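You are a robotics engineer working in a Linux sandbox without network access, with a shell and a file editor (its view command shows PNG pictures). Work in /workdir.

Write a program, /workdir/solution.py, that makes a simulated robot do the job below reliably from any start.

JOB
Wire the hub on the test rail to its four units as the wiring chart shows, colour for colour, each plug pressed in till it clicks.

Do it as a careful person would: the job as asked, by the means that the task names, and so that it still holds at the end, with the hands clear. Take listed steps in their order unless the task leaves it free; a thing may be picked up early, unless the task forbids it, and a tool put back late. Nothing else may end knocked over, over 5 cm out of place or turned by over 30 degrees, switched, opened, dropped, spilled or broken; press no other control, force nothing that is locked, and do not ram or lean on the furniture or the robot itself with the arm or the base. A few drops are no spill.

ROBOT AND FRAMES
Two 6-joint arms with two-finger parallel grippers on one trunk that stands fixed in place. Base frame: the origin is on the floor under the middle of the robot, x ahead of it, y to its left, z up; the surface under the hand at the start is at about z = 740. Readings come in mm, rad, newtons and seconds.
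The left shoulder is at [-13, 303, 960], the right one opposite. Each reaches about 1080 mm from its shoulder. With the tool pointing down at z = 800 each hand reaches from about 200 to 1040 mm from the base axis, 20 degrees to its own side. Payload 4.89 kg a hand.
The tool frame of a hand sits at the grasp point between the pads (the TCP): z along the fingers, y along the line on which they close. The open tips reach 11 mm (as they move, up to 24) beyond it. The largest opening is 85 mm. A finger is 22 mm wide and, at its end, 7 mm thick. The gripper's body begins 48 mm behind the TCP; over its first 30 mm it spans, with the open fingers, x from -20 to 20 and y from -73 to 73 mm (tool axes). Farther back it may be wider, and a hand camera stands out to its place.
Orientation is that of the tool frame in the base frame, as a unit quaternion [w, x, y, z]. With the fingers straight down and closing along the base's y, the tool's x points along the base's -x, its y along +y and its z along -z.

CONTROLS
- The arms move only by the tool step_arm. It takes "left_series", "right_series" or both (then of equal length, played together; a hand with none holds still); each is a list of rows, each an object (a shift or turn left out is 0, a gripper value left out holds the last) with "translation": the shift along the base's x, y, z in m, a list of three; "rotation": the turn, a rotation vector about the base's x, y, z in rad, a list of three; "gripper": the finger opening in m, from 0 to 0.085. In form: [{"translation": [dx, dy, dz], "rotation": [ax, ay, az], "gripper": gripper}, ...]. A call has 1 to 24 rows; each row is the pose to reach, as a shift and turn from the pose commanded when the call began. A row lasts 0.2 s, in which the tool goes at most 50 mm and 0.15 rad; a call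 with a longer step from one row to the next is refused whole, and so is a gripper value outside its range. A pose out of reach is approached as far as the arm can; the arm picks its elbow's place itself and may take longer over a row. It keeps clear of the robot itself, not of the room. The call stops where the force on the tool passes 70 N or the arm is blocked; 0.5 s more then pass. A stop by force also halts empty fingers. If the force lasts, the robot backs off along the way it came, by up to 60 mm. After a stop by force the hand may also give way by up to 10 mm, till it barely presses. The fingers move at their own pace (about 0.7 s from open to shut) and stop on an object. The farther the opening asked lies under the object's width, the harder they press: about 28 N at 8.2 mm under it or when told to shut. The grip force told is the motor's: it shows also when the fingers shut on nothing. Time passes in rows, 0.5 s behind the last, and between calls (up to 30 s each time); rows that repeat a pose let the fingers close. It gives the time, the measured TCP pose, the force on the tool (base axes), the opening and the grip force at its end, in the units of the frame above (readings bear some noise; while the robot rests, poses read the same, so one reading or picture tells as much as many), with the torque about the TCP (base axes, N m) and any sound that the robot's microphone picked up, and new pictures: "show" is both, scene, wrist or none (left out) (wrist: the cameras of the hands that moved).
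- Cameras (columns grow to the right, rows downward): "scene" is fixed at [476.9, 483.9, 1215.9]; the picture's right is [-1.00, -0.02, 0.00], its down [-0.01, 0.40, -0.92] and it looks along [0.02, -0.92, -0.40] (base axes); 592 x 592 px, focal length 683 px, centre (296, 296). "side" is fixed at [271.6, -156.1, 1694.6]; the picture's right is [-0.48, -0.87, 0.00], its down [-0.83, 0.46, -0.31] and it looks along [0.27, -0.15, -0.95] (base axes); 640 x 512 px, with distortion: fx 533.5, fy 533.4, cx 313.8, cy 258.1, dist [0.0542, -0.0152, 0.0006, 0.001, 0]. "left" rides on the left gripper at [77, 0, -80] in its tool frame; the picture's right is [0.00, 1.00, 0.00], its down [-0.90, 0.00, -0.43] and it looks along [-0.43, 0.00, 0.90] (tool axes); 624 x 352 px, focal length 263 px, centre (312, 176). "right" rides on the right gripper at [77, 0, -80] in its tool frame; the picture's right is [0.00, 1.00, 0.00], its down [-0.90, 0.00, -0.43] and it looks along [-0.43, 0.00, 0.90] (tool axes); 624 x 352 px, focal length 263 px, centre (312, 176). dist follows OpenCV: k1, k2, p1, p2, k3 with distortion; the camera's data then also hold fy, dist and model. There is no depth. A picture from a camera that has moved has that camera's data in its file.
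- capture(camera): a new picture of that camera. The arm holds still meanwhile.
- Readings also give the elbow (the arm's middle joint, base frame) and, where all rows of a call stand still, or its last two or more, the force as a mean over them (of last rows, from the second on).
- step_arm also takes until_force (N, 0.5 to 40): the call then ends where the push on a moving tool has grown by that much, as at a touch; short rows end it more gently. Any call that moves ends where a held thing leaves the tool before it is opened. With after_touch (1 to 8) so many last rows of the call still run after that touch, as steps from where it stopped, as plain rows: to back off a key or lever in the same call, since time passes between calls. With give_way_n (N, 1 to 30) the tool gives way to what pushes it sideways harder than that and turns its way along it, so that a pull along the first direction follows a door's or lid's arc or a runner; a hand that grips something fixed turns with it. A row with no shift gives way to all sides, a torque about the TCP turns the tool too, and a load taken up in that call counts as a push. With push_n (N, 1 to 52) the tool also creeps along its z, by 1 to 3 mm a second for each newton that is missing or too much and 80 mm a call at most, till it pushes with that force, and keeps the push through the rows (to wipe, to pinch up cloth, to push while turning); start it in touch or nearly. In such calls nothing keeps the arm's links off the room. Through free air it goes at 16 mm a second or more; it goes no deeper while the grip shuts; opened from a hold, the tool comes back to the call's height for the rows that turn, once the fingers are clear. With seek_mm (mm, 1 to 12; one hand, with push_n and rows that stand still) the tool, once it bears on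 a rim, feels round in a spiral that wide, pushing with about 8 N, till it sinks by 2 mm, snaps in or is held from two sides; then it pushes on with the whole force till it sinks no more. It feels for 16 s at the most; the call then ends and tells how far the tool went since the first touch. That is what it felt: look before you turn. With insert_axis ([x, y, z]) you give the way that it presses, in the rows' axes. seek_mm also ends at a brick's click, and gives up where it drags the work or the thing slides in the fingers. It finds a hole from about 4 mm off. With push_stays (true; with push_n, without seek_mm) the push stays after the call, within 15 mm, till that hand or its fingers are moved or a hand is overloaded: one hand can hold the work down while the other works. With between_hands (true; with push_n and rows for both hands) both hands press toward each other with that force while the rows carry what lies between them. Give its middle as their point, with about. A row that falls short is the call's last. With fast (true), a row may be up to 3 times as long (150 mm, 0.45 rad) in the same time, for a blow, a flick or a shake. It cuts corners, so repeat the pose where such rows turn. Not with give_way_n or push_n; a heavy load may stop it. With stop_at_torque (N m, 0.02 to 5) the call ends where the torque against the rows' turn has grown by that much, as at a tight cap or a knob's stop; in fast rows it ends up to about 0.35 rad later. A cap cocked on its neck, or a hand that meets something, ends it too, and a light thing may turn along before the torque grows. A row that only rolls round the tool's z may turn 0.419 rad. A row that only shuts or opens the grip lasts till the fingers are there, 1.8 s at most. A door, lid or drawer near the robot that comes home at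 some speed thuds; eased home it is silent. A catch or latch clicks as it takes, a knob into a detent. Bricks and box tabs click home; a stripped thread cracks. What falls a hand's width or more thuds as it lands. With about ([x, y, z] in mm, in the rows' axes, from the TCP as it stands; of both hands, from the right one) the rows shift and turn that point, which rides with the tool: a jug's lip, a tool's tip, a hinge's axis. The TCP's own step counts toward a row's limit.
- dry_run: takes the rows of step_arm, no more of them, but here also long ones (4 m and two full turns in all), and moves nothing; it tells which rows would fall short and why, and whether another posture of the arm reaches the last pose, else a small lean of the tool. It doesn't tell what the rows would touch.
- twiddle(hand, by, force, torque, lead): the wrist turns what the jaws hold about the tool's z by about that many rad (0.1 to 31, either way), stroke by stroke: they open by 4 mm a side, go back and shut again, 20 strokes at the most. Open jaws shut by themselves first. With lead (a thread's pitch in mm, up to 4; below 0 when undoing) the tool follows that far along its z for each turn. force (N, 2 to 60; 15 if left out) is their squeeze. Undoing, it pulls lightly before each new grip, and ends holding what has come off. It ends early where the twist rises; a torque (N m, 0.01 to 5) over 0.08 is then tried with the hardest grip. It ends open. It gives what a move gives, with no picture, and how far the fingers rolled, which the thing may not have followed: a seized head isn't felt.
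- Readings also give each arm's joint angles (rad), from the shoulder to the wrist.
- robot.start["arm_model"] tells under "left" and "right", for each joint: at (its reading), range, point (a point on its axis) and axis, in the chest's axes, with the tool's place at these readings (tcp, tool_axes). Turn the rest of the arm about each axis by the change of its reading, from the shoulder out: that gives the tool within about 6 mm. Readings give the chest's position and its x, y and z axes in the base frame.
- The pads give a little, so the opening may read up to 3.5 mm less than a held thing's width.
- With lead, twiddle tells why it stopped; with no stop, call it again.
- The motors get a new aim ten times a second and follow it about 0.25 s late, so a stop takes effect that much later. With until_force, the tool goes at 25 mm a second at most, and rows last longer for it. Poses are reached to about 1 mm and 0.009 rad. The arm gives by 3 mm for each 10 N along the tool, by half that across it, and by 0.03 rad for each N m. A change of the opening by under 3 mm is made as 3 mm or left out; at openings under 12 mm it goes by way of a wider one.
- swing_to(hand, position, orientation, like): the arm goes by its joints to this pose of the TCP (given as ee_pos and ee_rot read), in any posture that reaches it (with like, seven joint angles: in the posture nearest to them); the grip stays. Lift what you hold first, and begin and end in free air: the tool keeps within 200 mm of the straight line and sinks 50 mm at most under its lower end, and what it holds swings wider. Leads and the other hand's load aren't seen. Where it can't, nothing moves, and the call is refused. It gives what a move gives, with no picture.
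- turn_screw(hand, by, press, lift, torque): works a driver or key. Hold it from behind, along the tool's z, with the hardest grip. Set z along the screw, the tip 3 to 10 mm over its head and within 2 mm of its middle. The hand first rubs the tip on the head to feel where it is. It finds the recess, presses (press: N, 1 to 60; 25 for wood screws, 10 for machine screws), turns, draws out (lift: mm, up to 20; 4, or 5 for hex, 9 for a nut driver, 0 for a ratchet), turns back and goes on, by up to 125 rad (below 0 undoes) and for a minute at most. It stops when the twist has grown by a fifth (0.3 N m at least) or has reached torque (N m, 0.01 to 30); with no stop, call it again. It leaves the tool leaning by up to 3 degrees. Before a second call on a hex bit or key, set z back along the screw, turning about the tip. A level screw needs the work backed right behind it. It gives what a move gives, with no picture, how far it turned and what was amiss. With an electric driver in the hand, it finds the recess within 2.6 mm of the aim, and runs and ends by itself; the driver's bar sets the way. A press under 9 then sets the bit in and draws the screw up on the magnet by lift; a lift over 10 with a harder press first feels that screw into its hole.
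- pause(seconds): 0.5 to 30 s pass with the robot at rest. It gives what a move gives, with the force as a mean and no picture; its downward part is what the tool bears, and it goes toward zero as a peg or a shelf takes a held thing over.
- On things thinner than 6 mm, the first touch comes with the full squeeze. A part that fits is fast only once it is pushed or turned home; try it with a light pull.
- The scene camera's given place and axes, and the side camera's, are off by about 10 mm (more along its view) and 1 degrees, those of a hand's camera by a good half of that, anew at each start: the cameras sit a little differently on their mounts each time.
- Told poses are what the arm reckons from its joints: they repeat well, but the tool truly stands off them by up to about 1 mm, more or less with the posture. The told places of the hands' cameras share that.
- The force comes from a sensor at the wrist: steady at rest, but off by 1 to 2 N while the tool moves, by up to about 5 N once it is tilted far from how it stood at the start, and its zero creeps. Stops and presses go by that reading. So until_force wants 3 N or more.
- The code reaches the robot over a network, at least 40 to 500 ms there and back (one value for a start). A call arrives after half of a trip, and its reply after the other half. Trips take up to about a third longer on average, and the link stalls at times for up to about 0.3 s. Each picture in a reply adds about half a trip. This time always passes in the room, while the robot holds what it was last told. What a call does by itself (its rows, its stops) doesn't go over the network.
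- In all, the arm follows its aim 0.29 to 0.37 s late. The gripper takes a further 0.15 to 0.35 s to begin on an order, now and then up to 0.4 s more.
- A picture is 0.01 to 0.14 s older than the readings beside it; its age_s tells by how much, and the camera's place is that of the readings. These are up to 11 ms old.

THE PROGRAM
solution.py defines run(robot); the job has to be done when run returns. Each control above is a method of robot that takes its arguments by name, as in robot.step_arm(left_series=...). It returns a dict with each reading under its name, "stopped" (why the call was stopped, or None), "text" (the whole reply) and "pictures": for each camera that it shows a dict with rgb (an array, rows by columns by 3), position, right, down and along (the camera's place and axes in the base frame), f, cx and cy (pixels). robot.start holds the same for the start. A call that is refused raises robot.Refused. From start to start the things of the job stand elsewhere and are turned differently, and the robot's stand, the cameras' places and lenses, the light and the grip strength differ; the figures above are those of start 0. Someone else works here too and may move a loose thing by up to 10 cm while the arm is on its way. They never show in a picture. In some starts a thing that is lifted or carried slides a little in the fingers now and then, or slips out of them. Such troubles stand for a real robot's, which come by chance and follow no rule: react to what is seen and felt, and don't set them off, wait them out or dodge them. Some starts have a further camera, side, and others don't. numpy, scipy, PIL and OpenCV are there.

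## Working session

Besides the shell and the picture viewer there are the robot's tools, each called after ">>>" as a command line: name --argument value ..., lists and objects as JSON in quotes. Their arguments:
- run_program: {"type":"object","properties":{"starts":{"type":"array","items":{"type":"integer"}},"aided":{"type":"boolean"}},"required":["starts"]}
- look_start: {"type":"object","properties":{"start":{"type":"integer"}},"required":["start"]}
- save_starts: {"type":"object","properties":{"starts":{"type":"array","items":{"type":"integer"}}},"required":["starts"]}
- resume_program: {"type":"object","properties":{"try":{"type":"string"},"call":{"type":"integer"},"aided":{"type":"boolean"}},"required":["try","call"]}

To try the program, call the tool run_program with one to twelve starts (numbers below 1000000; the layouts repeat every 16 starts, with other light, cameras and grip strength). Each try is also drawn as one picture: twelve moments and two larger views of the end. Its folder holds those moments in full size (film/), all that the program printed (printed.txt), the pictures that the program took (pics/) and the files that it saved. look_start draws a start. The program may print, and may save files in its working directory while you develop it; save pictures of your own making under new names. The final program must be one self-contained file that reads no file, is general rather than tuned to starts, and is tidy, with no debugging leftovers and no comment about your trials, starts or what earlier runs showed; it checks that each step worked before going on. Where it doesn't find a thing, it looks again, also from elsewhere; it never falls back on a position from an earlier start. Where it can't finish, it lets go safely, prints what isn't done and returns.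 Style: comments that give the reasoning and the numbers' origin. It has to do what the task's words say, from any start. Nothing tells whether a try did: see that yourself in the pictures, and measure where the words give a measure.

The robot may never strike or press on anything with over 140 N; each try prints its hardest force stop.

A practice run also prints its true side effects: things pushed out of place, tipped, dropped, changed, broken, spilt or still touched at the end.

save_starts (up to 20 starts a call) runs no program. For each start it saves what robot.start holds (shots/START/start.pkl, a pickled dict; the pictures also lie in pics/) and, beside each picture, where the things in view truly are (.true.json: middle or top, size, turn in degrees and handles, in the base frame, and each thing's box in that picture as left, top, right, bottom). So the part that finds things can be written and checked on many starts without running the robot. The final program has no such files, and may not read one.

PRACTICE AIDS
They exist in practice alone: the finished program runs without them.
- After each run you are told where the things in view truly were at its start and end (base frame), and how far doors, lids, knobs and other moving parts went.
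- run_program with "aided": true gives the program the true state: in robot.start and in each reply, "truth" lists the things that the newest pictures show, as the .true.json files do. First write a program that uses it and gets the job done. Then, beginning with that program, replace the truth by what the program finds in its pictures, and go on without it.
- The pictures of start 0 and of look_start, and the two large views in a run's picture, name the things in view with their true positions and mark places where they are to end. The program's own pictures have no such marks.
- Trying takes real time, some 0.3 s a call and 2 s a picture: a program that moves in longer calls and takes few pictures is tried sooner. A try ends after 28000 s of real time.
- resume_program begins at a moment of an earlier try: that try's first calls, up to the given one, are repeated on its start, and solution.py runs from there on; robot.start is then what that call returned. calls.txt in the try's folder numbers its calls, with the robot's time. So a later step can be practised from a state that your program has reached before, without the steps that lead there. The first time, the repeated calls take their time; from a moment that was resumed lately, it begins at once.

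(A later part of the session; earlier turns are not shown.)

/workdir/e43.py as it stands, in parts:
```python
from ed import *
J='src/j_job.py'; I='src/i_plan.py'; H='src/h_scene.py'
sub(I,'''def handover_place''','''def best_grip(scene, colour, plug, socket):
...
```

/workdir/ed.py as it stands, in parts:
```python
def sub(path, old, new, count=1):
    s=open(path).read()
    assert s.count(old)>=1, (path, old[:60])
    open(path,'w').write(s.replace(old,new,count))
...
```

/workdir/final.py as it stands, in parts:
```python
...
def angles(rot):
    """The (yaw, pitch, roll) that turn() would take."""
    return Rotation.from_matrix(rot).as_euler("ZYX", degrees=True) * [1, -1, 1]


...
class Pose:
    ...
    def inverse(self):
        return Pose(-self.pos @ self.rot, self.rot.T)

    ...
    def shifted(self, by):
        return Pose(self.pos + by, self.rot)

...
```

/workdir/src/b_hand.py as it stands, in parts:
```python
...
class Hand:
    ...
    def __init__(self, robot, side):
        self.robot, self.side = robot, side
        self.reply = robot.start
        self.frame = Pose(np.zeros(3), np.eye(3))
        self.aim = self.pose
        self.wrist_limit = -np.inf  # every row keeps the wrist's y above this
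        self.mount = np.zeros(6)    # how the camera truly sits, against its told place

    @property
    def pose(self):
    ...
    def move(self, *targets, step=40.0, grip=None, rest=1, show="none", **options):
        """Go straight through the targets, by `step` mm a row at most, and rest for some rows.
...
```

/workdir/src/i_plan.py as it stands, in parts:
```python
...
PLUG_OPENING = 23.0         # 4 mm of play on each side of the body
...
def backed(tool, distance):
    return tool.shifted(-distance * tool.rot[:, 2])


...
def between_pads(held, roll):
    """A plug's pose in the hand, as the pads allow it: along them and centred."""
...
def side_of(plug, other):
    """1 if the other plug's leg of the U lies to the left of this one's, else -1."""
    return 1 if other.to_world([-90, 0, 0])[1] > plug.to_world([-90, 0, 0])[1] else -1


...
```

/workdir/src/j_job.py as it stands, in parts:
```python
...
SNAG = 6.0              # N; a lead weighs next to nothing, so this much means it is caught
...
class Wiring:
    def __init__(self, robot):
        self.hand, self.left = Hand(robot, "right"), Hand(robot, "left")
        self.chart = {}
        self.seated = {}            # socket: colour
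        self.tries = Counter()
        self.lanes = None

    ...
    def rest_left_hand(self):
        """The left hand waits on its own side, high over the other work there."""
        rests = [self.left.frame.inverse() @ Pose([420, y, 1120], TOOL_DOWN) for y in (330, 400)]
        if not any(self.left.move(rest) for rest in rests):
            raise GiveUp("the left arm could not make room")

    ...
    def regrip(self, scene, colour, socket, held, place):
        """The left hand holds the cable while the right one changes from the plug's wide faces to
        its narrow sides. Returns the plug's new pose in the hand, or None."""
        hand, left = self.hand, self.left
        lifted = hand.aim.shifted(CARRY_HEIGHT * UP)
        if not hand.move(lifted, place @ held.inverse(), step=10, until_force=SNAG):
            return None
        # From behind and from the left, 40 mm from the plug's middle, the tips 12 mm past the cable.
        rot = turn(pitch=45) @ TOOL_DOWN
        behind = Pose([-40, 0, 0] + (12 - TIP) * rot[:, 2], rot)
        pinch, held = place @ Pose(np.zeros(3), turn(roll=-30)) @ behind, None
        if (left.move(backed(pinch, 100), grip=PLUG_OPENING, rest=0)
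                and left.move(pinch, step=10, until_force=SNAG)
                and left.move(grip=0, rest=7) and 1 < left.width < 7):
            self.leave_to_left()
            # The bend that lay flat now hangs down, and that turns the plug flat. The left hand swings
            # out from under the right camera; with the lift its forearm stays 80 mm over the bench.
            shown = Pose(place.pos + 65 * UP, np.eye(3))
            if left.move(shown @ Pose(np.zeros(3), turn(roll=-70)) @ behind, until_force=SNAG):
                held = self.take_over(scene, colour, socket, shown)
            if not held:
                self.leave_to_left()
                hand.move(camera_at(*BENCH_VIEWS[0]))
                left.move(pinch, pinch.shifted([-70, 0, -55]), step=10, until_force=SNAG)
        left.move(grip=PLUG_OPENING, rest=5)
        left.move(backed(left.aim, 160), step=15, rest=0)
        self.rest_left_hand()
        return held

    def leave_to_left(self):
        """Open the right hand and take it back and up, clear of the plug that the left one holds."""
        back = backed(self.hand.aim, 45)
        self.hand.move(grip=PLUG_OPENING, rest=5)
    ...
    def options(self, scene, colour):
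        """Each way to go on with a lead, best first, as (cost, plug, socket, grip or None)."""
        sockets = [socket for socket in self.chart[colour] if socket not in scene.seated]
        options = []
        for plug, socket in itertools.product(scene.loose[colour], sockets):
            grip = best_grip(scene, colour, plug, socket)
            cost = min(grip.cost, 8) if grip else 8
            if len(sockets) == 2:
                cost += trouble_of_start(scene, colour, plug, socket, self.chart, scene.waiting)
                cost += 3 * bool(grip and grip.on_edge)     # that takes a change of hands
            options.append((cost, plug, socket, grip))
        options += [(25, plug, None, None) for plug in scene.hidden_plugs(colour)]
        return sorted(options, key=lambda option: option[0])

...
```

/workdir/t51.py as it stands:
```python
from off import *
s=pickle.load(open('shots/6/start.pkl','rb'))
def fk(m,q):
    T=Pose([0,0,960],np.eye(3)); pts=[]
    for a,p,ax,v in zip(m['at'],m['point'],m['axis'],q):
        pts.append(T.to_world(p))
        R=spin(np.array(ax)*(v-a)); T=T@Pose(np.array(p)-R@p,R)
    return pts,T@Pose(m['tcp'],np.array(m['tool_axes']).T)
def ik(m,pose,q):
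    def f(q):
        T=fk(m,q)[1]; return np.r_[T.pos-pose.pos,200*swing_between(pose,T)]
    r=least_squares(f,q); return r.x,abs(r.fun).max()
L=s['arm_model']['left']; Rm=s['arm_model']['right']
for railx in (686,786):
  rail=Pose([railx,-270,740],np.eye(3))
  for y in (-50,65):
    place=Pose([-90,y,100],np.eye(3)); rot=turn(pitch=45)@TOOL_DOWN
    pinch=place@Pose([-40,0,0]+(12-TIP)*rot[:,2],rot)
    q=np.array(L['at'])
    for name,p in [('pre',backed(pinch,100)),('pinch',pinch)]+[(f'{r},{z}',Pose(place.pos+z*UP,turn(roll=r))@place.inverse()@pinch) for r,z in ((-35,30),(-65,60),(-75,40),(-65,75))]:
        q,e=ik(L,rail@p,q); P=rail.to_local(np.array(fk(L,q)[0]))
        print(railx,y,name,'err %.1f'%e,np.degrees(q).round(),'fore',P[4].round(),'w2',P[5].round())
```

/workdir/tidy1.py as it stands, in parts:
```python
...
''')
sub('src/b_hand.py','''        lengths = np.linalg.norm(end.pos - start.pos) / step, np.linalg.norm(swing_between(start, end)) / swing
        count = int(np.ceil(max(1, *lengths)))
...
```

```bash
cd /workdir && cat src/i_plan.py
```

```text
# ---------------------------------------------------------------------------------------------
# Choosing where to take hold
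# ---------------------------------------------------------------------------------------------

PLUG_OPENING = 23.0         # 4 mm of play on each side of the body
TIGHT_OPENING = 20.0        # where that has no room
CABLE_OPENING = 16.0
CARRY_HEIGHT = 76.0         # a wired lead arches up to 60 mm over the bench
ARCH_REACH = 140.0          # and out to 130 mm from the sockets
STAND_OFF = 19.0            # from home; the nose is then 12 mm before the socket, and both show

# A grip's cost is about the number of points of other things, 4 mm apart, that the fingers meet.
ROOMY, CROWDED = 3.5, 6.0

Grip = namedtuple("Grip", "cost tool opening on_bench on_edge lift", defaults=[False, 0])


def hand_outline(opening):
    """Points on the gripper, the wrist, the gripper's cable box and the camera (tool frame)."""
    tiers = gripper_tiers(opening)
    points = []
    for height in [*range(0, 100, 6), 39, 55, 88, 130, 180, 240, 300]:
        _, x, y = max(tier for tier in tiers if tier[0] <= height)
        points += [(i * x, j * y, TIP - height) for i in (-1, 0, 1) for j in (-1, 0, 1) if i or j]
    return np.concatenate([points, box_corners((-66, -20, -135), (-40, 20, -85)),
                           box_corners((50, -24, -112), (104, 24, -66))])


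def room(points):
    """The least distance of the points from what stands fixed on the bench."""
    x, y, z = points.T
    beside = abs(y) - 250
    return min(np.max([-x, z - 73, 39 - z, beside], axis=0).min(),          # the units
               np.max([8 - x, z - 40, beside], axis=0).min(),               # the rail under them
               np.max([28 - x, z - 130, beside], axis=0).min(),             # their aerials
               np.max([0.81 * (60 + 0.72 * z - x), z - 270], axis=0).min(),     # the leaning chart
               np.max([315 - y, z - 80], axis=0).min(),                     # other work, to the left
               (y - WALL).min())


def reachable(tool, outline, margin):
    return tool.to_world(WRIST)[1] >= WRIST_LIMIT and room(tool.to_world(outline)) >= margin


def folds_up(scene, tool):
    """Whether the arm would meet itself, here or as the tool is drawn back. Dry runs show that
    it does with the wrist under 350 mm from a point 127 mm to the right of the shoulder."""
    wrists = [pose.to_world(WRIST) for pose in (tool, raised(tool, 110))]
    return np.linalg.norm(scene.base.to_local(wrists)[:, :2] - [-13, -430], axis=1).min() < 350


def yaw_of(tool):
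    return angles(tool.rot @ TOOL_DOWN)[0]


def backed(tool, distance):
    return tool.shifted(-distance * tool.rot[:, 2])


def raised(tool, height):
    """The tool, drawn back along its fingers till their tips are at least this high."""
    return backed(tool, max(0, height - tool.to_world([0, 0, TIP])[2]) / -tool.rot[2, 2])


def intrusion(tool, opening, points):
    """How deep each point lies inside the gripper (mm; below 0 outside)."""
    x, y, z = tool.to_local(points).T
    return np.max([np.min([half_x - abs(x), half_y - abs(y), TIP - z - height], axis=0)
                   for height, half_x, half_y in gripper_tiers(opening)], axis=0)


def crowding(tool, opening, points):
    """How much of these points is in the gripper's way as it comes down along its fingers.
    A cable that only the upper parts meet is brushed aside and counts less, unless a socket
    holds it there."""
    by_the_tips = tool.to_local(points)[:, 2] > TIP - 18
    stiff = (points[:, 0] > -55) & (points[:, 2] > 40)
    share = np.clip((intrusion(tool, opening, points) + 3.5) / 3, 0, 1)
    return float(np.sum(share * np.where(by_the_tips | stiff, 1, 0.15)))


def roll_in_hand(held):
    """By how much (rad) a held plug is off square with the pads, about its nose."""
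    return -np.arcsin(held.rot[1, 2])


def between_pads(held, roll):
    """A plug's pose in the hand, as the pads allow it: along them and centred."""
    nose = held.rot[:, 0] * [1, 0, 1]
    nose /= np.linalg.norm(nose)
    rot = np.transpose([nose, [0, 1, 0], np.cross(nose, [0, 1, 0])]) @ spin([roll, 0, 0])
    # A tilted grip bears on the body's upper edge and mid side: 2 mm above the plug's middle.
    return Pose([held.pos[0], 2 * np.sin(roll), held.pos[2]], rot)


def once_gripped(tool, plug):
    """A plug's pose in the hand when the pads have shut on it. If they are tilted against it, it
    turns toward them by 3 degrees before friction holds it."""
    held = tool.inverse() @ plug
    roll = roll_in_hand(held)
    return between_pads(held, roll - np.clip(roll, -np.radians(3), np.radians(3)))


def tool_for_plug(socket, held):
    """The tool's pose with the held plug home in the socket, or None if there is none.

    Near the wall the tool may have to lean more than the plug asks, by up to the slot's play of
    2.5 degrees. If the plug has tipped nose up in the pads, levelling it would bring the fingers
    against the unit; then its tip is set to the slot as it is, and the slot levels it."""
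    tip, outline = Pose([15, 0, 0], np.eye(3)), hand_outline(15)
    for pitch, roll in itertools.product(range(0, 13, 2), np.arange(0, -2.6, -0.5)):
        tool = seated_pose(socket) @ tip @ Pose(np.zeros(3), turn(0, pitch, roll)) @ (held @ tip).inverse()
        if reachable(tool, outline, -0.5):
            return tool
    return None


def grip_on_plug(scene, colour, plug, socket, leans=(2, 12, 22, 32), tilts=(0, -6, 6, -15.5, 15.5)):
    """The best grip across a plug's body that also gets it into the socket (if one is given).

    The pads end 3.5 mm short of the body's front, to stay off the socket's face. Tilted by 15.5
    degrees about the nose, one pad takes the body's upper edge and the other's tip its side. That
    keeps the wrist off the wall at the last socket, where it takes 11 degrees with the plug level."""
    own = scene.points(colour)
    x, y, z = plug.to_local(own).T
    between_jaws = ((x > -17) & (x < 16) & (np.hypot(y, z) < 9.5)) | ((x > -45) & (x <= -17) & (abs(y) < 7.5))
    points = np.concatenate([own[~between_jaws], scene.others(colour)])
    outlines = {opening: hand_outline(opening) for opening in (PLUG_OPENING, TIGHT_OPENING)}
    best = None
    for opening, lean, tilt in itertools.product(outlines, leans, tilts):
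        # A roomy, upright and deep grip is best: the plug turns least in it.
        cost = 0.3 * (PLUG_OPENING - opening) + 0.05 * abs(lean) + 0.3 * np.sqrt(abs(tilt))
        down, outline = plug.rot @ turn(roll=tilt) @ -UP, outlines[opening]
        if down[2] > -0.6 or (best and best.cost < cost):
            continue
        rot = turn(roll=tilt) @ turn(pitch=lean) @ TOOL_DOWN
        tips = np.array([4.5 - 11 * np.cos(np.radians(lean)), 0, 0])
        tool = plug @ Pose(tips - TIP * rot[:, 2], rot)
        # From the plug's axis the tips go down to the bench, or as deep as suits the grip.
        to_bench = (tool.to_world(outline)[:, 2].min() - 0.3) / -down[2]
        deepest = 8 if abs(tilt) < 10 else 0.5
        depth = min(to_bench, deepest)
        tool = tool.shifted(down * depth)
        overlap = depth + 5 - 7.4 * abs(np.sin(np.radians(tilt))) + 5 * abs(np.sin(np.radians(lean)))
        if overlap < 2 or not (reachable(tool, outline, 2) and reachable(raised(tool, 90), outline, 10)):
            continue
        if folds_up(scene, tool) or socket and not tool_for_plug(socket, once_gripped(tool, plug)):
            continue
        cost += crowding(tool, opening, points) + 0.25 * max(0, 7 - overlap)
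        if not best or cost < best.cost:
            best = Grip(cost, tool, opening, to_bench < deepest)
    return best


def grip_on_edge(scene, colour, plug):
    """The best grip on the wide faces of a plug that stands on edge, or None. Pads that are up to
    25 degrees off turn it square. The tool leans over the nose, so that its camera leaves the
    left hand 30 mm of room at the cable."""
    yaw, pitch, roll = angles(plug.rot)
    square = roll - np.copysign(90, roll)
    grips = [grip_on_plug(scene, colour, Pose(plug.pos, turn(yaw, pitch, near)), None, [-35], [0])
             for near in (0, -12, 12, -24, 24) if abs(near - square) < 25]
    best = min(filter(None, grips), key=lambda grip: grip.cost, default=None)
    return best and best._replace(on_edge=True)


def best_grip(scene, colour, plug, socket):
    grips = grip_on_plug(scene, colour, plug, socket), grip_on_edge(scene, colour, plug)
    return min(filter(None, grips), key=lambda grip: grip.cost, default=None)


def handover_place(anchors):
    """Where a plug is shown to the left hand: in its reach, with slack to a wired end, and turned
    so that the left wrist stays 150 mm off the right arm (the arms' model)."""
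    return Pose([-85, max([-45] + [anchor.pos[1] - 140 for anchor in anchors]), 100], turn(-25))


def carry_path(tool, held, socket, first_end):
    """The poses that bring a held plug over the wired leads and down before its socket."""
    front = tool_for_plug(socket, held).shifted([-STAND_OFF, 0, 0])
    over = front.shifted((CARRY_HEIGHT - SOCKET_HEIGHT) * UP)
    start = tool.shifted(max(0, CARRY_HEIGHT - (tool @ held).pos[2]) * UP)
    if first_end:
        # Sideways first, so that the other end is dragged along outside the arches.
        way = Pose([min(start.pos[0], -70), *over.pos[1:]], over.rot)
    else:
        # The lead is too short for a detour. The hand has turned before it nears the units.
        way = Pose(over.pos + (start.pos - over.pos) * 0.25, over.rot)
        way.pos[0] = min(way.pos[0], -60)
    return start, way, over, front


def grip_on_cable(scene, colour, motion, unwanted):
    """The best grip on a cable for dragging it by `motion`. `unwanted` rates a point for it.
    The tool may lean along the cable, which reaches what lies by the wall."""
    cable, own, others = scene.cables[colour], scene.points(colour), scene.others(colour)
    arches = others[others[:, 2] > 18]
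    outline = hand_outline(CABLE_OPENING)
    best = None
    for point in sorted(thinned(cable, 6.0), key=unwanted):
        if unwanted(point) >= (best.cost if best else np.inf):
            break
        near = cable[np.linalg.norm(cable - point, axis=1) < 9]
        if len(near) < 5 or any(np.linalg.norm(plug.pos - point) < 34 for plug in scene.loose[colour]):
            continue
        middle = near.mean(axis=0)
        yaw = heading_of(np.linalg.svd(near[:, :2] - middle[:2])[2][0])
        x, y, z = Pose(middle, turn(yaw)).to_local(own).T
        points = np.concatenate([own[(abs(y) > 6) | (abs(z) > 25)], others])
        for flip, lean in itertools.product((0, 180), (-15, 15, -30, 30, -45)):
            rot = turn(yaw + flip, lean) @ TOOL_DOWN
            # The pads' lowest corners go 10 mm under the cable, or down to the bench.
            corner = rot @ [11 * np.sign(lean), 0, TIP]
            tool = Pose([*middle[:2], max(middle[2] - 10, 0.3)] - corner, rot)
            end = motion @ tool
            cost = unwanted(point) + 0.03 * abs(lean) + 0.002 * abs(yaw_of(tool))
            # The last joint allows these yaws anywhere over the work area.
            if (best and best.cost < cost or not -130 < yaw_of(tool) < 150 or not -130 < yaw_of(end) < 150
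                    or abs(yaw_of(end) - yaw_of(tool)) > 150 or tool.to_world(outline)[:, 2].min() < 0
                    or not all(reachable(pose, outline, 6) for pose in (tool, raised(tool, 90), end))
                    or folds_up(scene, tool) or folds_up(scene, end)):
                continue
            # The cable is lifted just clear of others. But where the gripper would then hook a wired
            # lead's arch and pull it out, it has to go over the top, and the lead may be caught.
            way = [tool.towards(end, share) for share in np.linspace(0.15, 1, 7)]
            hooks = any((intrusion(pose, 3, arches) > 8).any() for pose in way)
            cost += crowding(tool, CABLE_OPENING, points) + 0.3 * crowding(end, CABLE_OPENING, others)
            if not best or cost + 4 * hooks < best.cost:
                lift = max(6, hooks * (CARRY_HEIGHT - middle[2]))
                best = Grip(cost + 4 * hooks, tool, CABLE_OPENING, middle[2] < 10, lift=lift)
    return best


def flat_motion(start, heading, end, new_heading):
    """The motion over the bench that takes a point and a heading (degrees) to new ones."""
    return Pose([*end[:2], 0], turn(new_heading)) @ Pose([*start[:2], 0], turn(heading)).inverse()


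def is_parked(scene, colour):
    """Whether a waiting lead is beyond the arches' reach, with a plug that is free of the wall."""
    plugs = scene.loose[colour] + scene.hidden_plugs(colour)
    return (len(plugs) == 2 and all(plug.pos[0] < -ARCH_REACH for plug in plugs)
            and any(plug.pos[1] > WRIST_LIMIT + 10 for plug in plugs))


def lanes(scene):
    """For each lead that has to move a place along the rail, near its own and 95 mm from the next
    (a lead lies about 50 mm wide, and a finger needs room beside it)."""
    middles = {colour: cable[:, 1].mean() for colour, cable in scene.cables.items() if len(cable)}
    if not middles:
        return {}
    order = sorted(middles, key=middles.get)
    steps = 95.0 * np.arange(len(order))
    even = isotonic_regression([middles[colour] for colour in order] - steps).x
    places = np.clip(even, -105, 250 - steps[-1]) + steps
    return {colour: place for colour, place in zip(order, places)
            if abs(place - middles[colour]) > 20 or not is_parked(scene, colour)}


def free_lane(scene, colour, near, enough):
    """A place along the rail, near the given one, with `enough` room to the other leads."""
    others = cKDTree(scene.others(colour)[:, :2])

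    def worth(y):
        room_beside = others.query([(x, y) for x in range(-340, -170, 20)])[0].min()
        return min(room_beside, enough) - 0.05 * abs(y - near)

    return max(np.arange(-100, 240, 10.0), key=worth)


# ---------------------------------------------------------------------------------------------
# Choosing the order. A lead is a springy U, so its second plug follows the first; where that
# one comes to lie decides whether it can be taken.
# ---------------------------------------------------------------------------------------------

def side_of(plug, other):
    """1 if the other plug's leg of the U lies to the left of this one's, else -1."""
    return 1 if other.to_world([-90, 0, 0])[1] > plug.to_world([-90, 0, 0])[1] else -1


def trouble_of_start(scene, colour, plug, socket, chart, waiting):
    """How awkward a lead's second end gets if it is begun with this plug and socket, while the
    `waiting` leads lie where they are and the rest are wired."""
    # The tilted grip for a socket by the wall holds best while the lead's other end is free.
    trouble = 10 * any(SOCKETS[second] < WRIST_LIMIT for second in chart[colour] if second != socket)
    for other in scene.loose[colour]:
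        if other is plug:
            continue
        side = side_of(plug, other)
        away = side * (plug.pos[1] - SOCKETS[socket])
        # A plug that is carried toward its fellow closes the U and overturns it.
        trouble += np.clip(-0.3 * away, 0, 10)
        # Carried away from it, it opens the U. The fellow stays 112 mm before the socket and as
        # far aside, or trails by up to 205 and 150 mm after a long way.
        lag = np.exp(-max(away, 0) / 95)
        x, y = -205 + 93 * lag, SOCKETS[socket] + side * (150 - 38 * lag)
        trouble += 0.1 * (max(0, WRIST_LIMIT - 60 - y) + max(0, y - 270))
        for lead in set(COLOURS) - {colour}:
            if lead in waiting:
                gap = np.linalg.norm(scene.points(lead)[:, :2] - [x, y], axis=1).min(initial=45)
                trouble += 0.15 * (45 - gap)
            else:
                a, b = (SOCKETS[end] for end in chart[lead])
                from_arch = np.hypot(x / ARCH_REACH, (y - (a + b) / 2) / (abs(a - b) / 2 + 15))
                trouble += 10 * max(0, 1.3 - from_arch)
    return trouble


def outlook(scene, chart, waiting):
    """The least trouble in all, over the orders in which the waiting leads may be wired."""
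    return min((outlook(scene, chart, waiting - {colour})
                + min((trouble_of_start(scene, colour, plug, socket, chart, waiting)
                       for plug in scene.loose[colour] for socket in chart[colour]), default=0)
                for colour in waiting), default=0)
```

```bash
cd /workdir && sed -n 1,60p t52.py | sed -n '1,/def rate/p'; cat src/h_scene.py | sed -n 1,130p; grep -h -A3 "take_over" runs/04[234]*/log.txt | grep "call [0-9]" | cut -c1-110
```

```text
exec(open('t51.py').read().split("for railx")[0])
def body(m,q,w):
    P,T=fk(m,q); P=np.array(P)
    lat=P[5]-P[4]; lat/=np.linalg.norm(lat)
    W=T.to_world([0,0,-242])
    segs=[(P[1],P[3]+131*lat,58),(P[3]+131*lat,P[3],60),(P[3],P[4],48),(P[4],P[5],45),(P[5],W,45),(W,T.to_world([0,0,-110]),45)]
    pts=np.concatenate([np.c_[np.linspace(a,b,12),np.full(12,r)] for a,b,r in segs])
    return pts,P
def gap(a,b):
    return (distance_matrix(a[:,:3],b[:,:3])-a[:,3:]-b[:,3]).min()
def rate(railx,x,y,head,roll,verbose=False):


# ---------------------------------------------------------------------------------------------
# What lies on the bench
# ---------------------------------------------------------------------------------------------

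PLUG_SKIN = np.array([(x, y, z) for x in (-7, -2.5, 2.5, 7) for y in (-6, -2, 2, 6) for z in (-3, 3)]
                     + [(x, y, 0) for x in (-11, 13) for y in (-3, 3)], float)


def seated_pose(socket):
    """A plug that is home: its body touches the socket's face."""
    return Pose(socket_point(socket) - [8, 0, 0], np.eye(3))


def right_way_up(plug):
    """A plug looks the same after half a turn about its nose; take the axes with z upward."""
    return plug if plug.rot[2, 2] >= 0 else plug.nudged([0, 0, 0, np.pi, 0, 0])


def unrolled(plug):
    return Pose(plug.pos, turn(*angles(plug.rot)[:2]))


def settled(plug):
    """A plug that is seen to lie nearly flat on the bench does so exactly."""
    yaw, pitch, roll = angles(plug.rot)
    flat = plug.pos[2] < 6 and abs(pitch) < 5 and abs(roll) < 7
    return Pose([*plug.pos[:2], 5.0], turn(yaw)) if flat else plug


def nearest_looks(looks, plug, count):
    """The nearest looks in which the fingers hide little of this plug."""
    corners = plug.to_world(PLUG_CORNERS)
    clear = [look for look in looks if sample(look.clear, look.project(corners)).mean() > 0.8]
    return sorted(clear, key=lambda look: np.linalg.norm(look.eye - plug.pos))[:count]


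def likeness_at(looks, colour, plug):
    """The likeness of one plug. Only what faces upward is bright, so it is rated by its wide face,
    and by its narrow one (2.4 mm further out) in case it stands on edge."""
    on_edge = right_way_up(plug.nudged([0, 0, 0, np.pi / 2, 0, 0])).nudged([0, 0, 2.4, 0, 0, 0])
    faces = [face for face in (right_way_up(plug), on_edge) if face.rot[2, 2] > 0.3] or [plug]
    return float(plug_likeness(looks, colour, np.array([face.pos for face in faces]),
                               np.array([face.rot for face in faces])).max())


def is_home(looks, colour, socket):
    """Whether a plug sits in the socket. One that has come unlatched stands out by 4.5 mm."""
    home = seated_pose(socket)
    if likeness_at(looks, colour, home) < 0.25:
        return False
    near = nearest_looks(looks, home, 3)
    spread = np.array([5, 1, 1, 0.05, 0.1, 0.15])
    return not near or fit_plug(near, colour, [home], home, spread)[0].pos[0] > home.pos[0] - 3.5


Sighting = namedtuple("Sighting", "colour pose likeness misfit")


class Scene:
    """The cables and the loose plugs, as a round of looks shows them."""

    def __init__(self, looks, seated, base):
        self.base = base        # the robot's, in the rail's frame
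        self.cables = {colour: find_cable(looks, colour) for colour in COLOURS}
        self.coarse_cables = {colour: thinned(cable, 4.0) for colour, cable in self.cables.items()}
        self.seated = {socket: colour for socket, colour in seated.items() if is_home(looks, colour, socket)}
        self.waiting = {colour for colour in COLOURS if self.ends_left(colour) == 2}
        sightings = [sighting for colour in COLOURS for sighting in self.sight_plugs(looks, colour)]
        # A cable that passes a foreign plug's nose looks like a boot on it. Of two claims to one
        # white body, that one stands whose drawing fits better.
        sightings = [s for s in sightings if not any(
            np.linalg.norm(other.pose.pos - s.pose.pos) < 9.5 and other.misfit < s.misfit
            for other in sightings)]
        sightings.sort(key=lambda s: -s.likeness)
        self.loose = {colour: [s.pose for s in sightings if s.colour == colour][:self.ends_left(colour)]
                      for colour in COLOURS}

    def ends_left(self, colour):
        return 2 - list(self.seated.values()).count(colour)

    def anchors(self, colour):
        return [seated_pose(socket) for socket, wired in self.seated.items() if wired == colour]

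    def missing(self):
        """The colours of which a plug is neither home nor seen."""
        return [colour for colour in COLOURS if len(self.loose[colour]) < self.ends_left(colour)]

    def hidden_plugs(self, colour):
        """A guess at a plug that isn't seen: it lies where the cable from the other one ends."""
        cable, known = self.cables[colour], self.anchors(colour) + self.loose[colour]
        if len(known) != 1 or len(cable) < 30:
            return []
        way = way_along(cable, known[0].pos)(cable)
        way[way > 1.2 * LEAD_LENGTH] = 0
        if way.max() < 200:
            return []
        end, before = cable[way.argmax()], cable[abs(way - way.max() + 25).argmin()]
        return [Pose(end, turn(heading_of(end - before))).nudged([11, 0, 0, 0, 0, 0])]

    def sight_plugs(self, looks, colour):
        if not self.ends_left(colour):
            return
        for likeness, rough in find_plugs(looks, colour, self.cables[colour]):
            near = nearest_looks(looks, rough, 4)
            wired = any(np.linalg.norm(rough.pos - seated_pose(socket).pos) < 14 for socket in self.seated)
            if likeness < 0.4 or wired or not near:
                continue
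            # The rough pose goes by the bright top, so a rolled plug's middle is 3 mm lower.
            lower = Pose(rough.pos - 3 * UP, turn(*angles(rough.rot) * [1, 0.5, 1]))
            starts = [rough] + [lower @ Pose(np.zeros(3), turn(roll=roll)) for roll in (45, 90, -45)]
            pose, misfit = fit_plug(near, colour, starts, rough, np.array([5, 5, 5, 3, 0.5, 0.5]))
            likeness = likeness_at(looks, colour, pose)
            if likeness > 0.45:
                yield Sighting(colour, settled(right_way_up(pose)), likeness, misfit)

    def points(self, colour):
        """Points on one lead, with its plugs."""
        plugs = self.loose[colour] + self.anchors(colour)
        return np.concatenate([self.coarse_cables[colour]] + [plug.to_world(PLUG_SKIN) for plug in plugs])

    def others(self, colour):
        return np.concatenate([self.points(other) for other in COLOURS if other != colour])
    call 297 t 826.40 <-89.0,-45.0,181.0|-1,-3,-5> w 15.20 F [-0.7, 0.5, -0.3]  
    call 419 t 1139.10 <-93.4,-35.7,187.7|6,2,-24> w 15.60 F [-0.7, 0.4, -2.0]  
    call 521 t 1365.20 <-92.6,-40.3,187.8|4,2,-12> w 16.00 F [0.2, 1.7, 0.9]  
    call 404 t 980.70 <-94.3,-32.7,186.3|6,2,-28> w 15.60 F [-0.9, -0.5, 0.7]  
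    call 365 t 955.70 <-96.2,-31.6,185.1|8,1,-36> w 0.00 F [-0.9, 1.3, 1.1]  
    call 368 t 905.40 <-94.2,-34.0,184.6|8,2,-31> w 15.70 F [-0.4, 0.4, 0.2]  
    call 391 t 937.40 <-94.8,-30.0,183.9|8,1,-34> w 15.60 F [0.7, -1.2, -1.8]  
    call 576 t 1419.70 <-90.6,-33.9,186.7|2,-0,-28> w 10.00 F [0.7, 0.4, 0.8]  
    call 846 t 2098.50 <-91.3,-46.7,180.4|4,-3,1> w 15.10 F [-0.7, 0.1, 0.3]  
    call 913 t 2212.70 <-92.0,66.8,181.2|4,1,-2> w 14.80 F [1.0, -1.4, 0.0]  
    call 966 t 2351.10 <-86.0,-45.7,182.0|7,-19,9> w 15.20 F [0.4, -0.5, 0.7]  
SURVEY call 1222 looks 428 t 3004.70 cpu 5 seated 4  
    call 41 t 937.50 <-93.7,-34.3,185.3|9,2,-30> w 15.70 F [-0.4, 1.1, -0.1]  
    call 169 t 1233.40 <-93.6,-33.9,185.3|5,2,-30> w 15.70 F [0.0, 0.8, -0.0]  
    call 502 t 1391.20 <-94.7,-34.2,181.6|15,1,-36> w 15.60 F [-2.1, 0.8, -2.2]  
    call 361 t 996.60 <-94.6,-33.7,185.4|11,3,-29> w 16.00 F [0.1, 2.5, 0.2]  
    call 572 t 1448.80 <-93.7,-40.1,180.4|1,-1,-19> w 15.10 F [0.1, -0.1, -0.1]  
    call 692 t 1750.40 <-93.0,-46.6,188.3|2,1,1> w 15.60 F [-0.9, -1.1, -0.2]  
    call 535 t 1445.30 <-92.5,-37.8,189.6|9,1,-19> w 0.00 F [-1.3, 0.5, 1.2]  
    call 617 t 1665.80 <-89.6,-35.4,179.6|-4,-1,-39> w 15.30 F [-1.8, 1.7, 0.4]  
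SURVEY call 679 looks 226 t 1834.20 cpu 3 seated 7  
    call 929 t 2480.20 <-92.5,-34.6,185.7|3,-2,-33> w 15.60 F [-2.3, 0.9, 1.0]  
    call 1012 t 2701.20 <-93.7,-31.1,182.2|4,0,-46> w 15.30 F [-2.2, 1.0, 1.0]  
    call 363 t 911.60 <-93.9,-35.5,187.2|4,1,-23> w 15.70 F [0.1, 0.4, 0.0]  
    call 715 t 1704.10 <-94.0,-37.7,180.6|6,3,-20> w 10.00 F [-0.4, -0.5, -2.4]  
    call 545 t 1379.20 <-93.1,-40.3,181.0|5,2,-19> w 10.00 F [0.7, -0.0, 0.3]  
    call 590 t 1499.30 <-92.8,-41.5,181.2|3,1,-18> w 10.00 F [0.5, -0.0, 1.0]  
    call 654 t 1662.80 <-93.3,-43.9,180.8|7,0,-9> w 10.00 F [0.2, 0.4, 0.2]  
    call 698 t 1782.70 <-94.2,-43.2,181.7|-0,-0,-11> w 10.00 F [0.0, -0.3, 0.4]  
    call 881 t 2240.80 <-92.0,-41.3,189.6|14,7,-7> w 15.60 F [0.2, -0.2, 0.6]  
    call 1031 t 2638.80 <-99.3,-44.0,192.5|7,12,-3> w 15.10 F [-0.7, -1.0, 0.4]  
    call 1224 t 3086.00 <-92.0,-34.6,180.4|17,-2,-27> w 10.00 F [-0.3, 1.9, 0.5]  
    call 1306 t 3289.60 <-94.8,-40.0,181.4|14,9,-17> w 10.00 F [-0.1, 0.5, 0.9]  
    call 1369 t 3448.30 <-93.1,-40.7,181.8|12,7,-13> w 10.00 F [-0.3, 0.1, 0.9]  
```

View /workdir/runs/044_start102/pics/507_right.png

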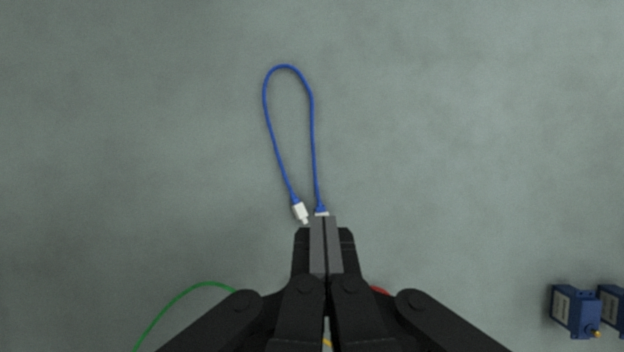

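```bash
cd /workdir && cat > t61.py <<'E'
import glob,re
for d in sorted(glob.glob('runs/0[2-4]*_start*/log.txt')):
    run=d.split('/')[1]
    if int(run[:3])<24: continue
    s=int(run.split('start')[1])
    L=open(d).read().split('\n')
    out=[]
    k=0
    for i,l in enumerate(L):
        if l.startswith('SURVEY'):
            k+=1
            for c,body in re.findall(r'\[([rygb]) \[([^\]]*)\]\]',L[i+1]):
                P=re.findall(r'<([^|]*)\|([^>]*)>',body)
                rolls=[int(p[1].split(',')[2]) for p in P]
                if any(abs(r)>41 for r in rolls): out.append('%d%s%s'%(k,c,rolls))
    if s%16!=6 and out: print(run,' '.join(out)[:300])
E
python t61.py | tail -40; ls runs/0[2-4]*_start*/log.txt | wc -l
```

```text
024_start7 5b[0, -62]
025_start34 14r[0, 88]
025_start36 9b[0, -72] 11r[71]
025_start37 6b[0, -81] 11r[84]
025_start43 8r[-65, 0]
025_start47 11b[0, -64]
026_start33 5b[0, 81]
026_start34 6b[0, 74]
026_start36 6g[-2, 63] 7g[-3, 59] 8g[-2, 66] 13r[55]
026_start43 9b[0, 69]
026_start44 7b[0, -65]
026_start46 14r[65] 15r[0, -50] 17r[-77]
028_start51 11b[0, -48]
028_start53 10r[76, 76]
028_start55 6b[0, 84]
83
```

```bash
cd /workdir && python - <<'E'
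from ed import *
sub('src/b_hand.py','''        self.mount = np.zeros(6)    # how the camera truly sits, against its told place
''','''        self.mount = np.zeros(6)    # how the camera truly sits, against its told place
        self.fellow = None          # the other hand
''')
sub('src/b_hand.py','''                self.aim = self.pose
                return False
            self.aim = part[-1]''','''                for hand in (self, self.fellow):    # a stop by force can set back both arms
                    hand.reply = self.reply
                    hand.aim = hand.pose
                return False
            self.aim = part[-1]''')
sub('src/j_job.py','''        self.chart = {}
        self.seated = {} ''','''        self.hand.fellow, self.left.fellow = self.left, self.hand
        self.chart = {}
        self.seated = {} ''')
sub('src/j_job.py','''        left.move(grip=PLUG_OPENING, rest=5)
        left.move(backed(left.aim, 160), step=15, rest=0)
        self.rest_left_hand()
''','''        left.move(grip=PLUG_OPENING, rest=5)
        if held:
            # If the right hand leans to the left, its camera bars the left hand's way out.
            hand.move(shown @ between_pads(held, 0).inverse(), step=10, until_force=SNAG)
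        if not left.move(backed(left.aim, 160), until_force=SNAG, rest=0):
            hand.move(hand.aim.shifted([20, -40, 40]), until_force=SNAG)
        self.rest_left_hand()
''')
sub('src/j_job.py','''                cost += 3 * bool(grip and grip.on_edge)     # that takes a change of hands
''','')
sub('src/i_plan.py','''        side = side_of(plug, other)
''','''        # A plug that its cable's twist holds on edge is turned best while the whole lead can hang.
        trouble += 12 * (abs(angles(other.rot)[2]) > 55)
        side = side_of(plug, other)
''')
E
cat mkx.py x13.py xs.py | head -80; grep -n "^SURVEY" runs/044_start198/log.txt | head -20 | cut -c1-80
```

```text
# mkx.py ROUNDS RUN:CALL ... : writes x13.py that goes on from those survey calls (picked by the robot's time)
import sys,re,pickle
import numpy as np
tab=[]
for a in sys.argv[2:]:
    run,call=a.split(':'); L=open(f'runs/{run}/log.txt').read()
    t=float(re.search(rf'SURVEY call {call} looks \d+ t ([\d.]+)',L)[1])
    r=pickle.load(open(f'runs/{run}/rec.pkl','rb'))[-1]
    tab.append((t,r[2][0].tolist(),r[2][1].tolist(),np.array(r[3]).tolist()))
open('x13.py','w').write(f'''
_TAB={tab}
def _run(robot):
    t, pos, rot, mount = min(_TAB, key=lambda e: abs(e[0] - robot.start['time_s']))
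    job = Wiring(robot); H = job.hand
    H.work_in(Pose(pos, rot)); job.left.work_in(Pose(pos, rot)); H.wrist_limit = WRIST_LIMIT; H.mount = np.array(mount)
    job.chart = {{'red': ['RECEIVER', 'HUB 2'], 'yellow': ['AIRSPEED', 'HUB 3'], 'green': ['HUB 1', 'COMPASS'], 'blue': ['HUB 4', 'TELEMETRY']}}
    job.seated = {{s: c for c, ss in job.chart.items() for s in ss}}; job.lanes = {{}}
    for _ in range({sys.argv[1]}):
        scene = job.survey()
        if len(job.seated) == 8: break
        if not (job.park_a_lead(scene) or job.wire_an_end(scene)): job.tries = Counter()
''')

_TAB=[(825.4, [686.5507383018393, -270.7393263287889, 739.8320457297872], [[0.9999998535478863, -0.0005412062507808127, 0.0], [0.0005412062507808127, 0.9999998535478863, 0.0], [0.0, 0.0, 1.0]], [-2.6955434613733544, -0.9363047453070682, -3.41366124868922, 0.0031111074898900353, 0.0011955053084725204, 0.0016659633411677597])]
def _run(robot):
    t, pos, rot, mount = min(_TAB, key=lambda e: abs(e[0] - robot.start['time_s']))
    job = Wiring(robot); H = job.hand
    H.work_in(Pose(pos, rot)); job.left.work_in(Pose(pos, rot)); H.wrist_limit = WRIST_LIMIT; H.mount = np.array(mount)
    job.chart = {'red': ['RECEIVER', 'HUB 2'], 'yellow': ['AIRSPEED', 'HUB 3'], 'green': ['HUB 1', 'COMPASS'], 'blue': ['HUB 4', 'TELEMETRY']}
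    job.seated = {s: c for c, ss in job.chart.items() for s in ss}; job.lanes = {}
    for _ in range(5):
        scene = job.survey()
        if len(job.seated) == 8: break
        if not (job.park_a_lead(scene) or job.wire_an_end(scene)): job.tries = Counter()

def setup(robot, rail, mount, seated):
    job = Wiring(robot); H = job.hand
    H.work_in(Pose(rail, np.eye(3))); job.left.work_in(Pose(rail, np.eye(3))); H.wrist_limit = WRIST_LIMIT; H.mount = np.array(mount) * [1, 1, 1, 1e-3, 1e-3, 1e-3]
    job.chart = {'red': ['RECEIVER', 'HUB 2'], 'yellow': ['AIRSPEED', 'HUB 3'], 'green': ['HUB 1', 'COMPASS'], 'blue': ['HUB 4', 'TELEMETRY']}
    job.seated = seated; job.lanes = {}
    return job
3:SURVEY call 17 looks 8 t 47.20 cpu 8 seated 0  
7:SURVEY call 36 looks 15 t 100.90 cpu 7 seated 0  
11:SURVEY call 56 looks 22 t 154.80 cpu 7 seated 0  
15:SURVEY call 76 looks 29 t 208.40 cpu 8 seated 0  
19:SURVEY call 96 looks 36 t 261.10 cpu 10 seated 0  
27:SURVEY call 130 looks 45 t 339.80 cpu 7 seated 1  
35:SURVEY call 164 looks 54 t 420.40 cpu 7 seated 2  
43:SURVEY call 198 looks 63 t 494.80 cpu 6 seated 3  
47:SURVEY call 217 looks 70 t 544.60 cpu 7 seated 3  
52:SURVEY call 237 looks 77 t 596.80 cpu 7 seated 3  
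60:SURVEY call 276 looks 86 t 699.60 cpu 16 seated 4  
65:SURVEY call 301 looks 99 t 777.00 cpu 19 seated 3 LOST 
73:SURVEY call 334 looks 114 t 858.80 cpu 5 seated 4  
81:SURVEY call 368 looks 123 t 938.10 cpu 4 seated 5  
89:SURVEY call 402 looks 132 t 1010.80 cpu 4 seated 6  
94:SURVEY call 421 looks 139 t 1056.50 cpu 5 seated 6  
102:SURVEY call 454 looks 148 t 1144.10 cpu 3 seated 7  
109:SURVEY call 479 looks 155 t 1206.90 cpu 15 seated 5 LOST 
114:SURVEY call 498 looks 168 t 1258.60 cpu 4 seated 5  
119:SURVEY call 518 looks 175 t 1304.60 cpu 4 seated 5  
```

```bash
cd /workdir && ./build.sh && python -c "import ast;ast.parse(open('solution.py').read())" && cat build.sh
```

```text
#!/bin/bash
cd /workdir; cat src/[a-p]_*.py > final.py; if [ "$1" = final ]; then cp final.py solution.py; else cat final.py dev.py $1 > solution.py; fi; python -m pyflakes final.py 2>/dev/null; python -c "import ast;ast.parse(open('solution.py').read())"
```

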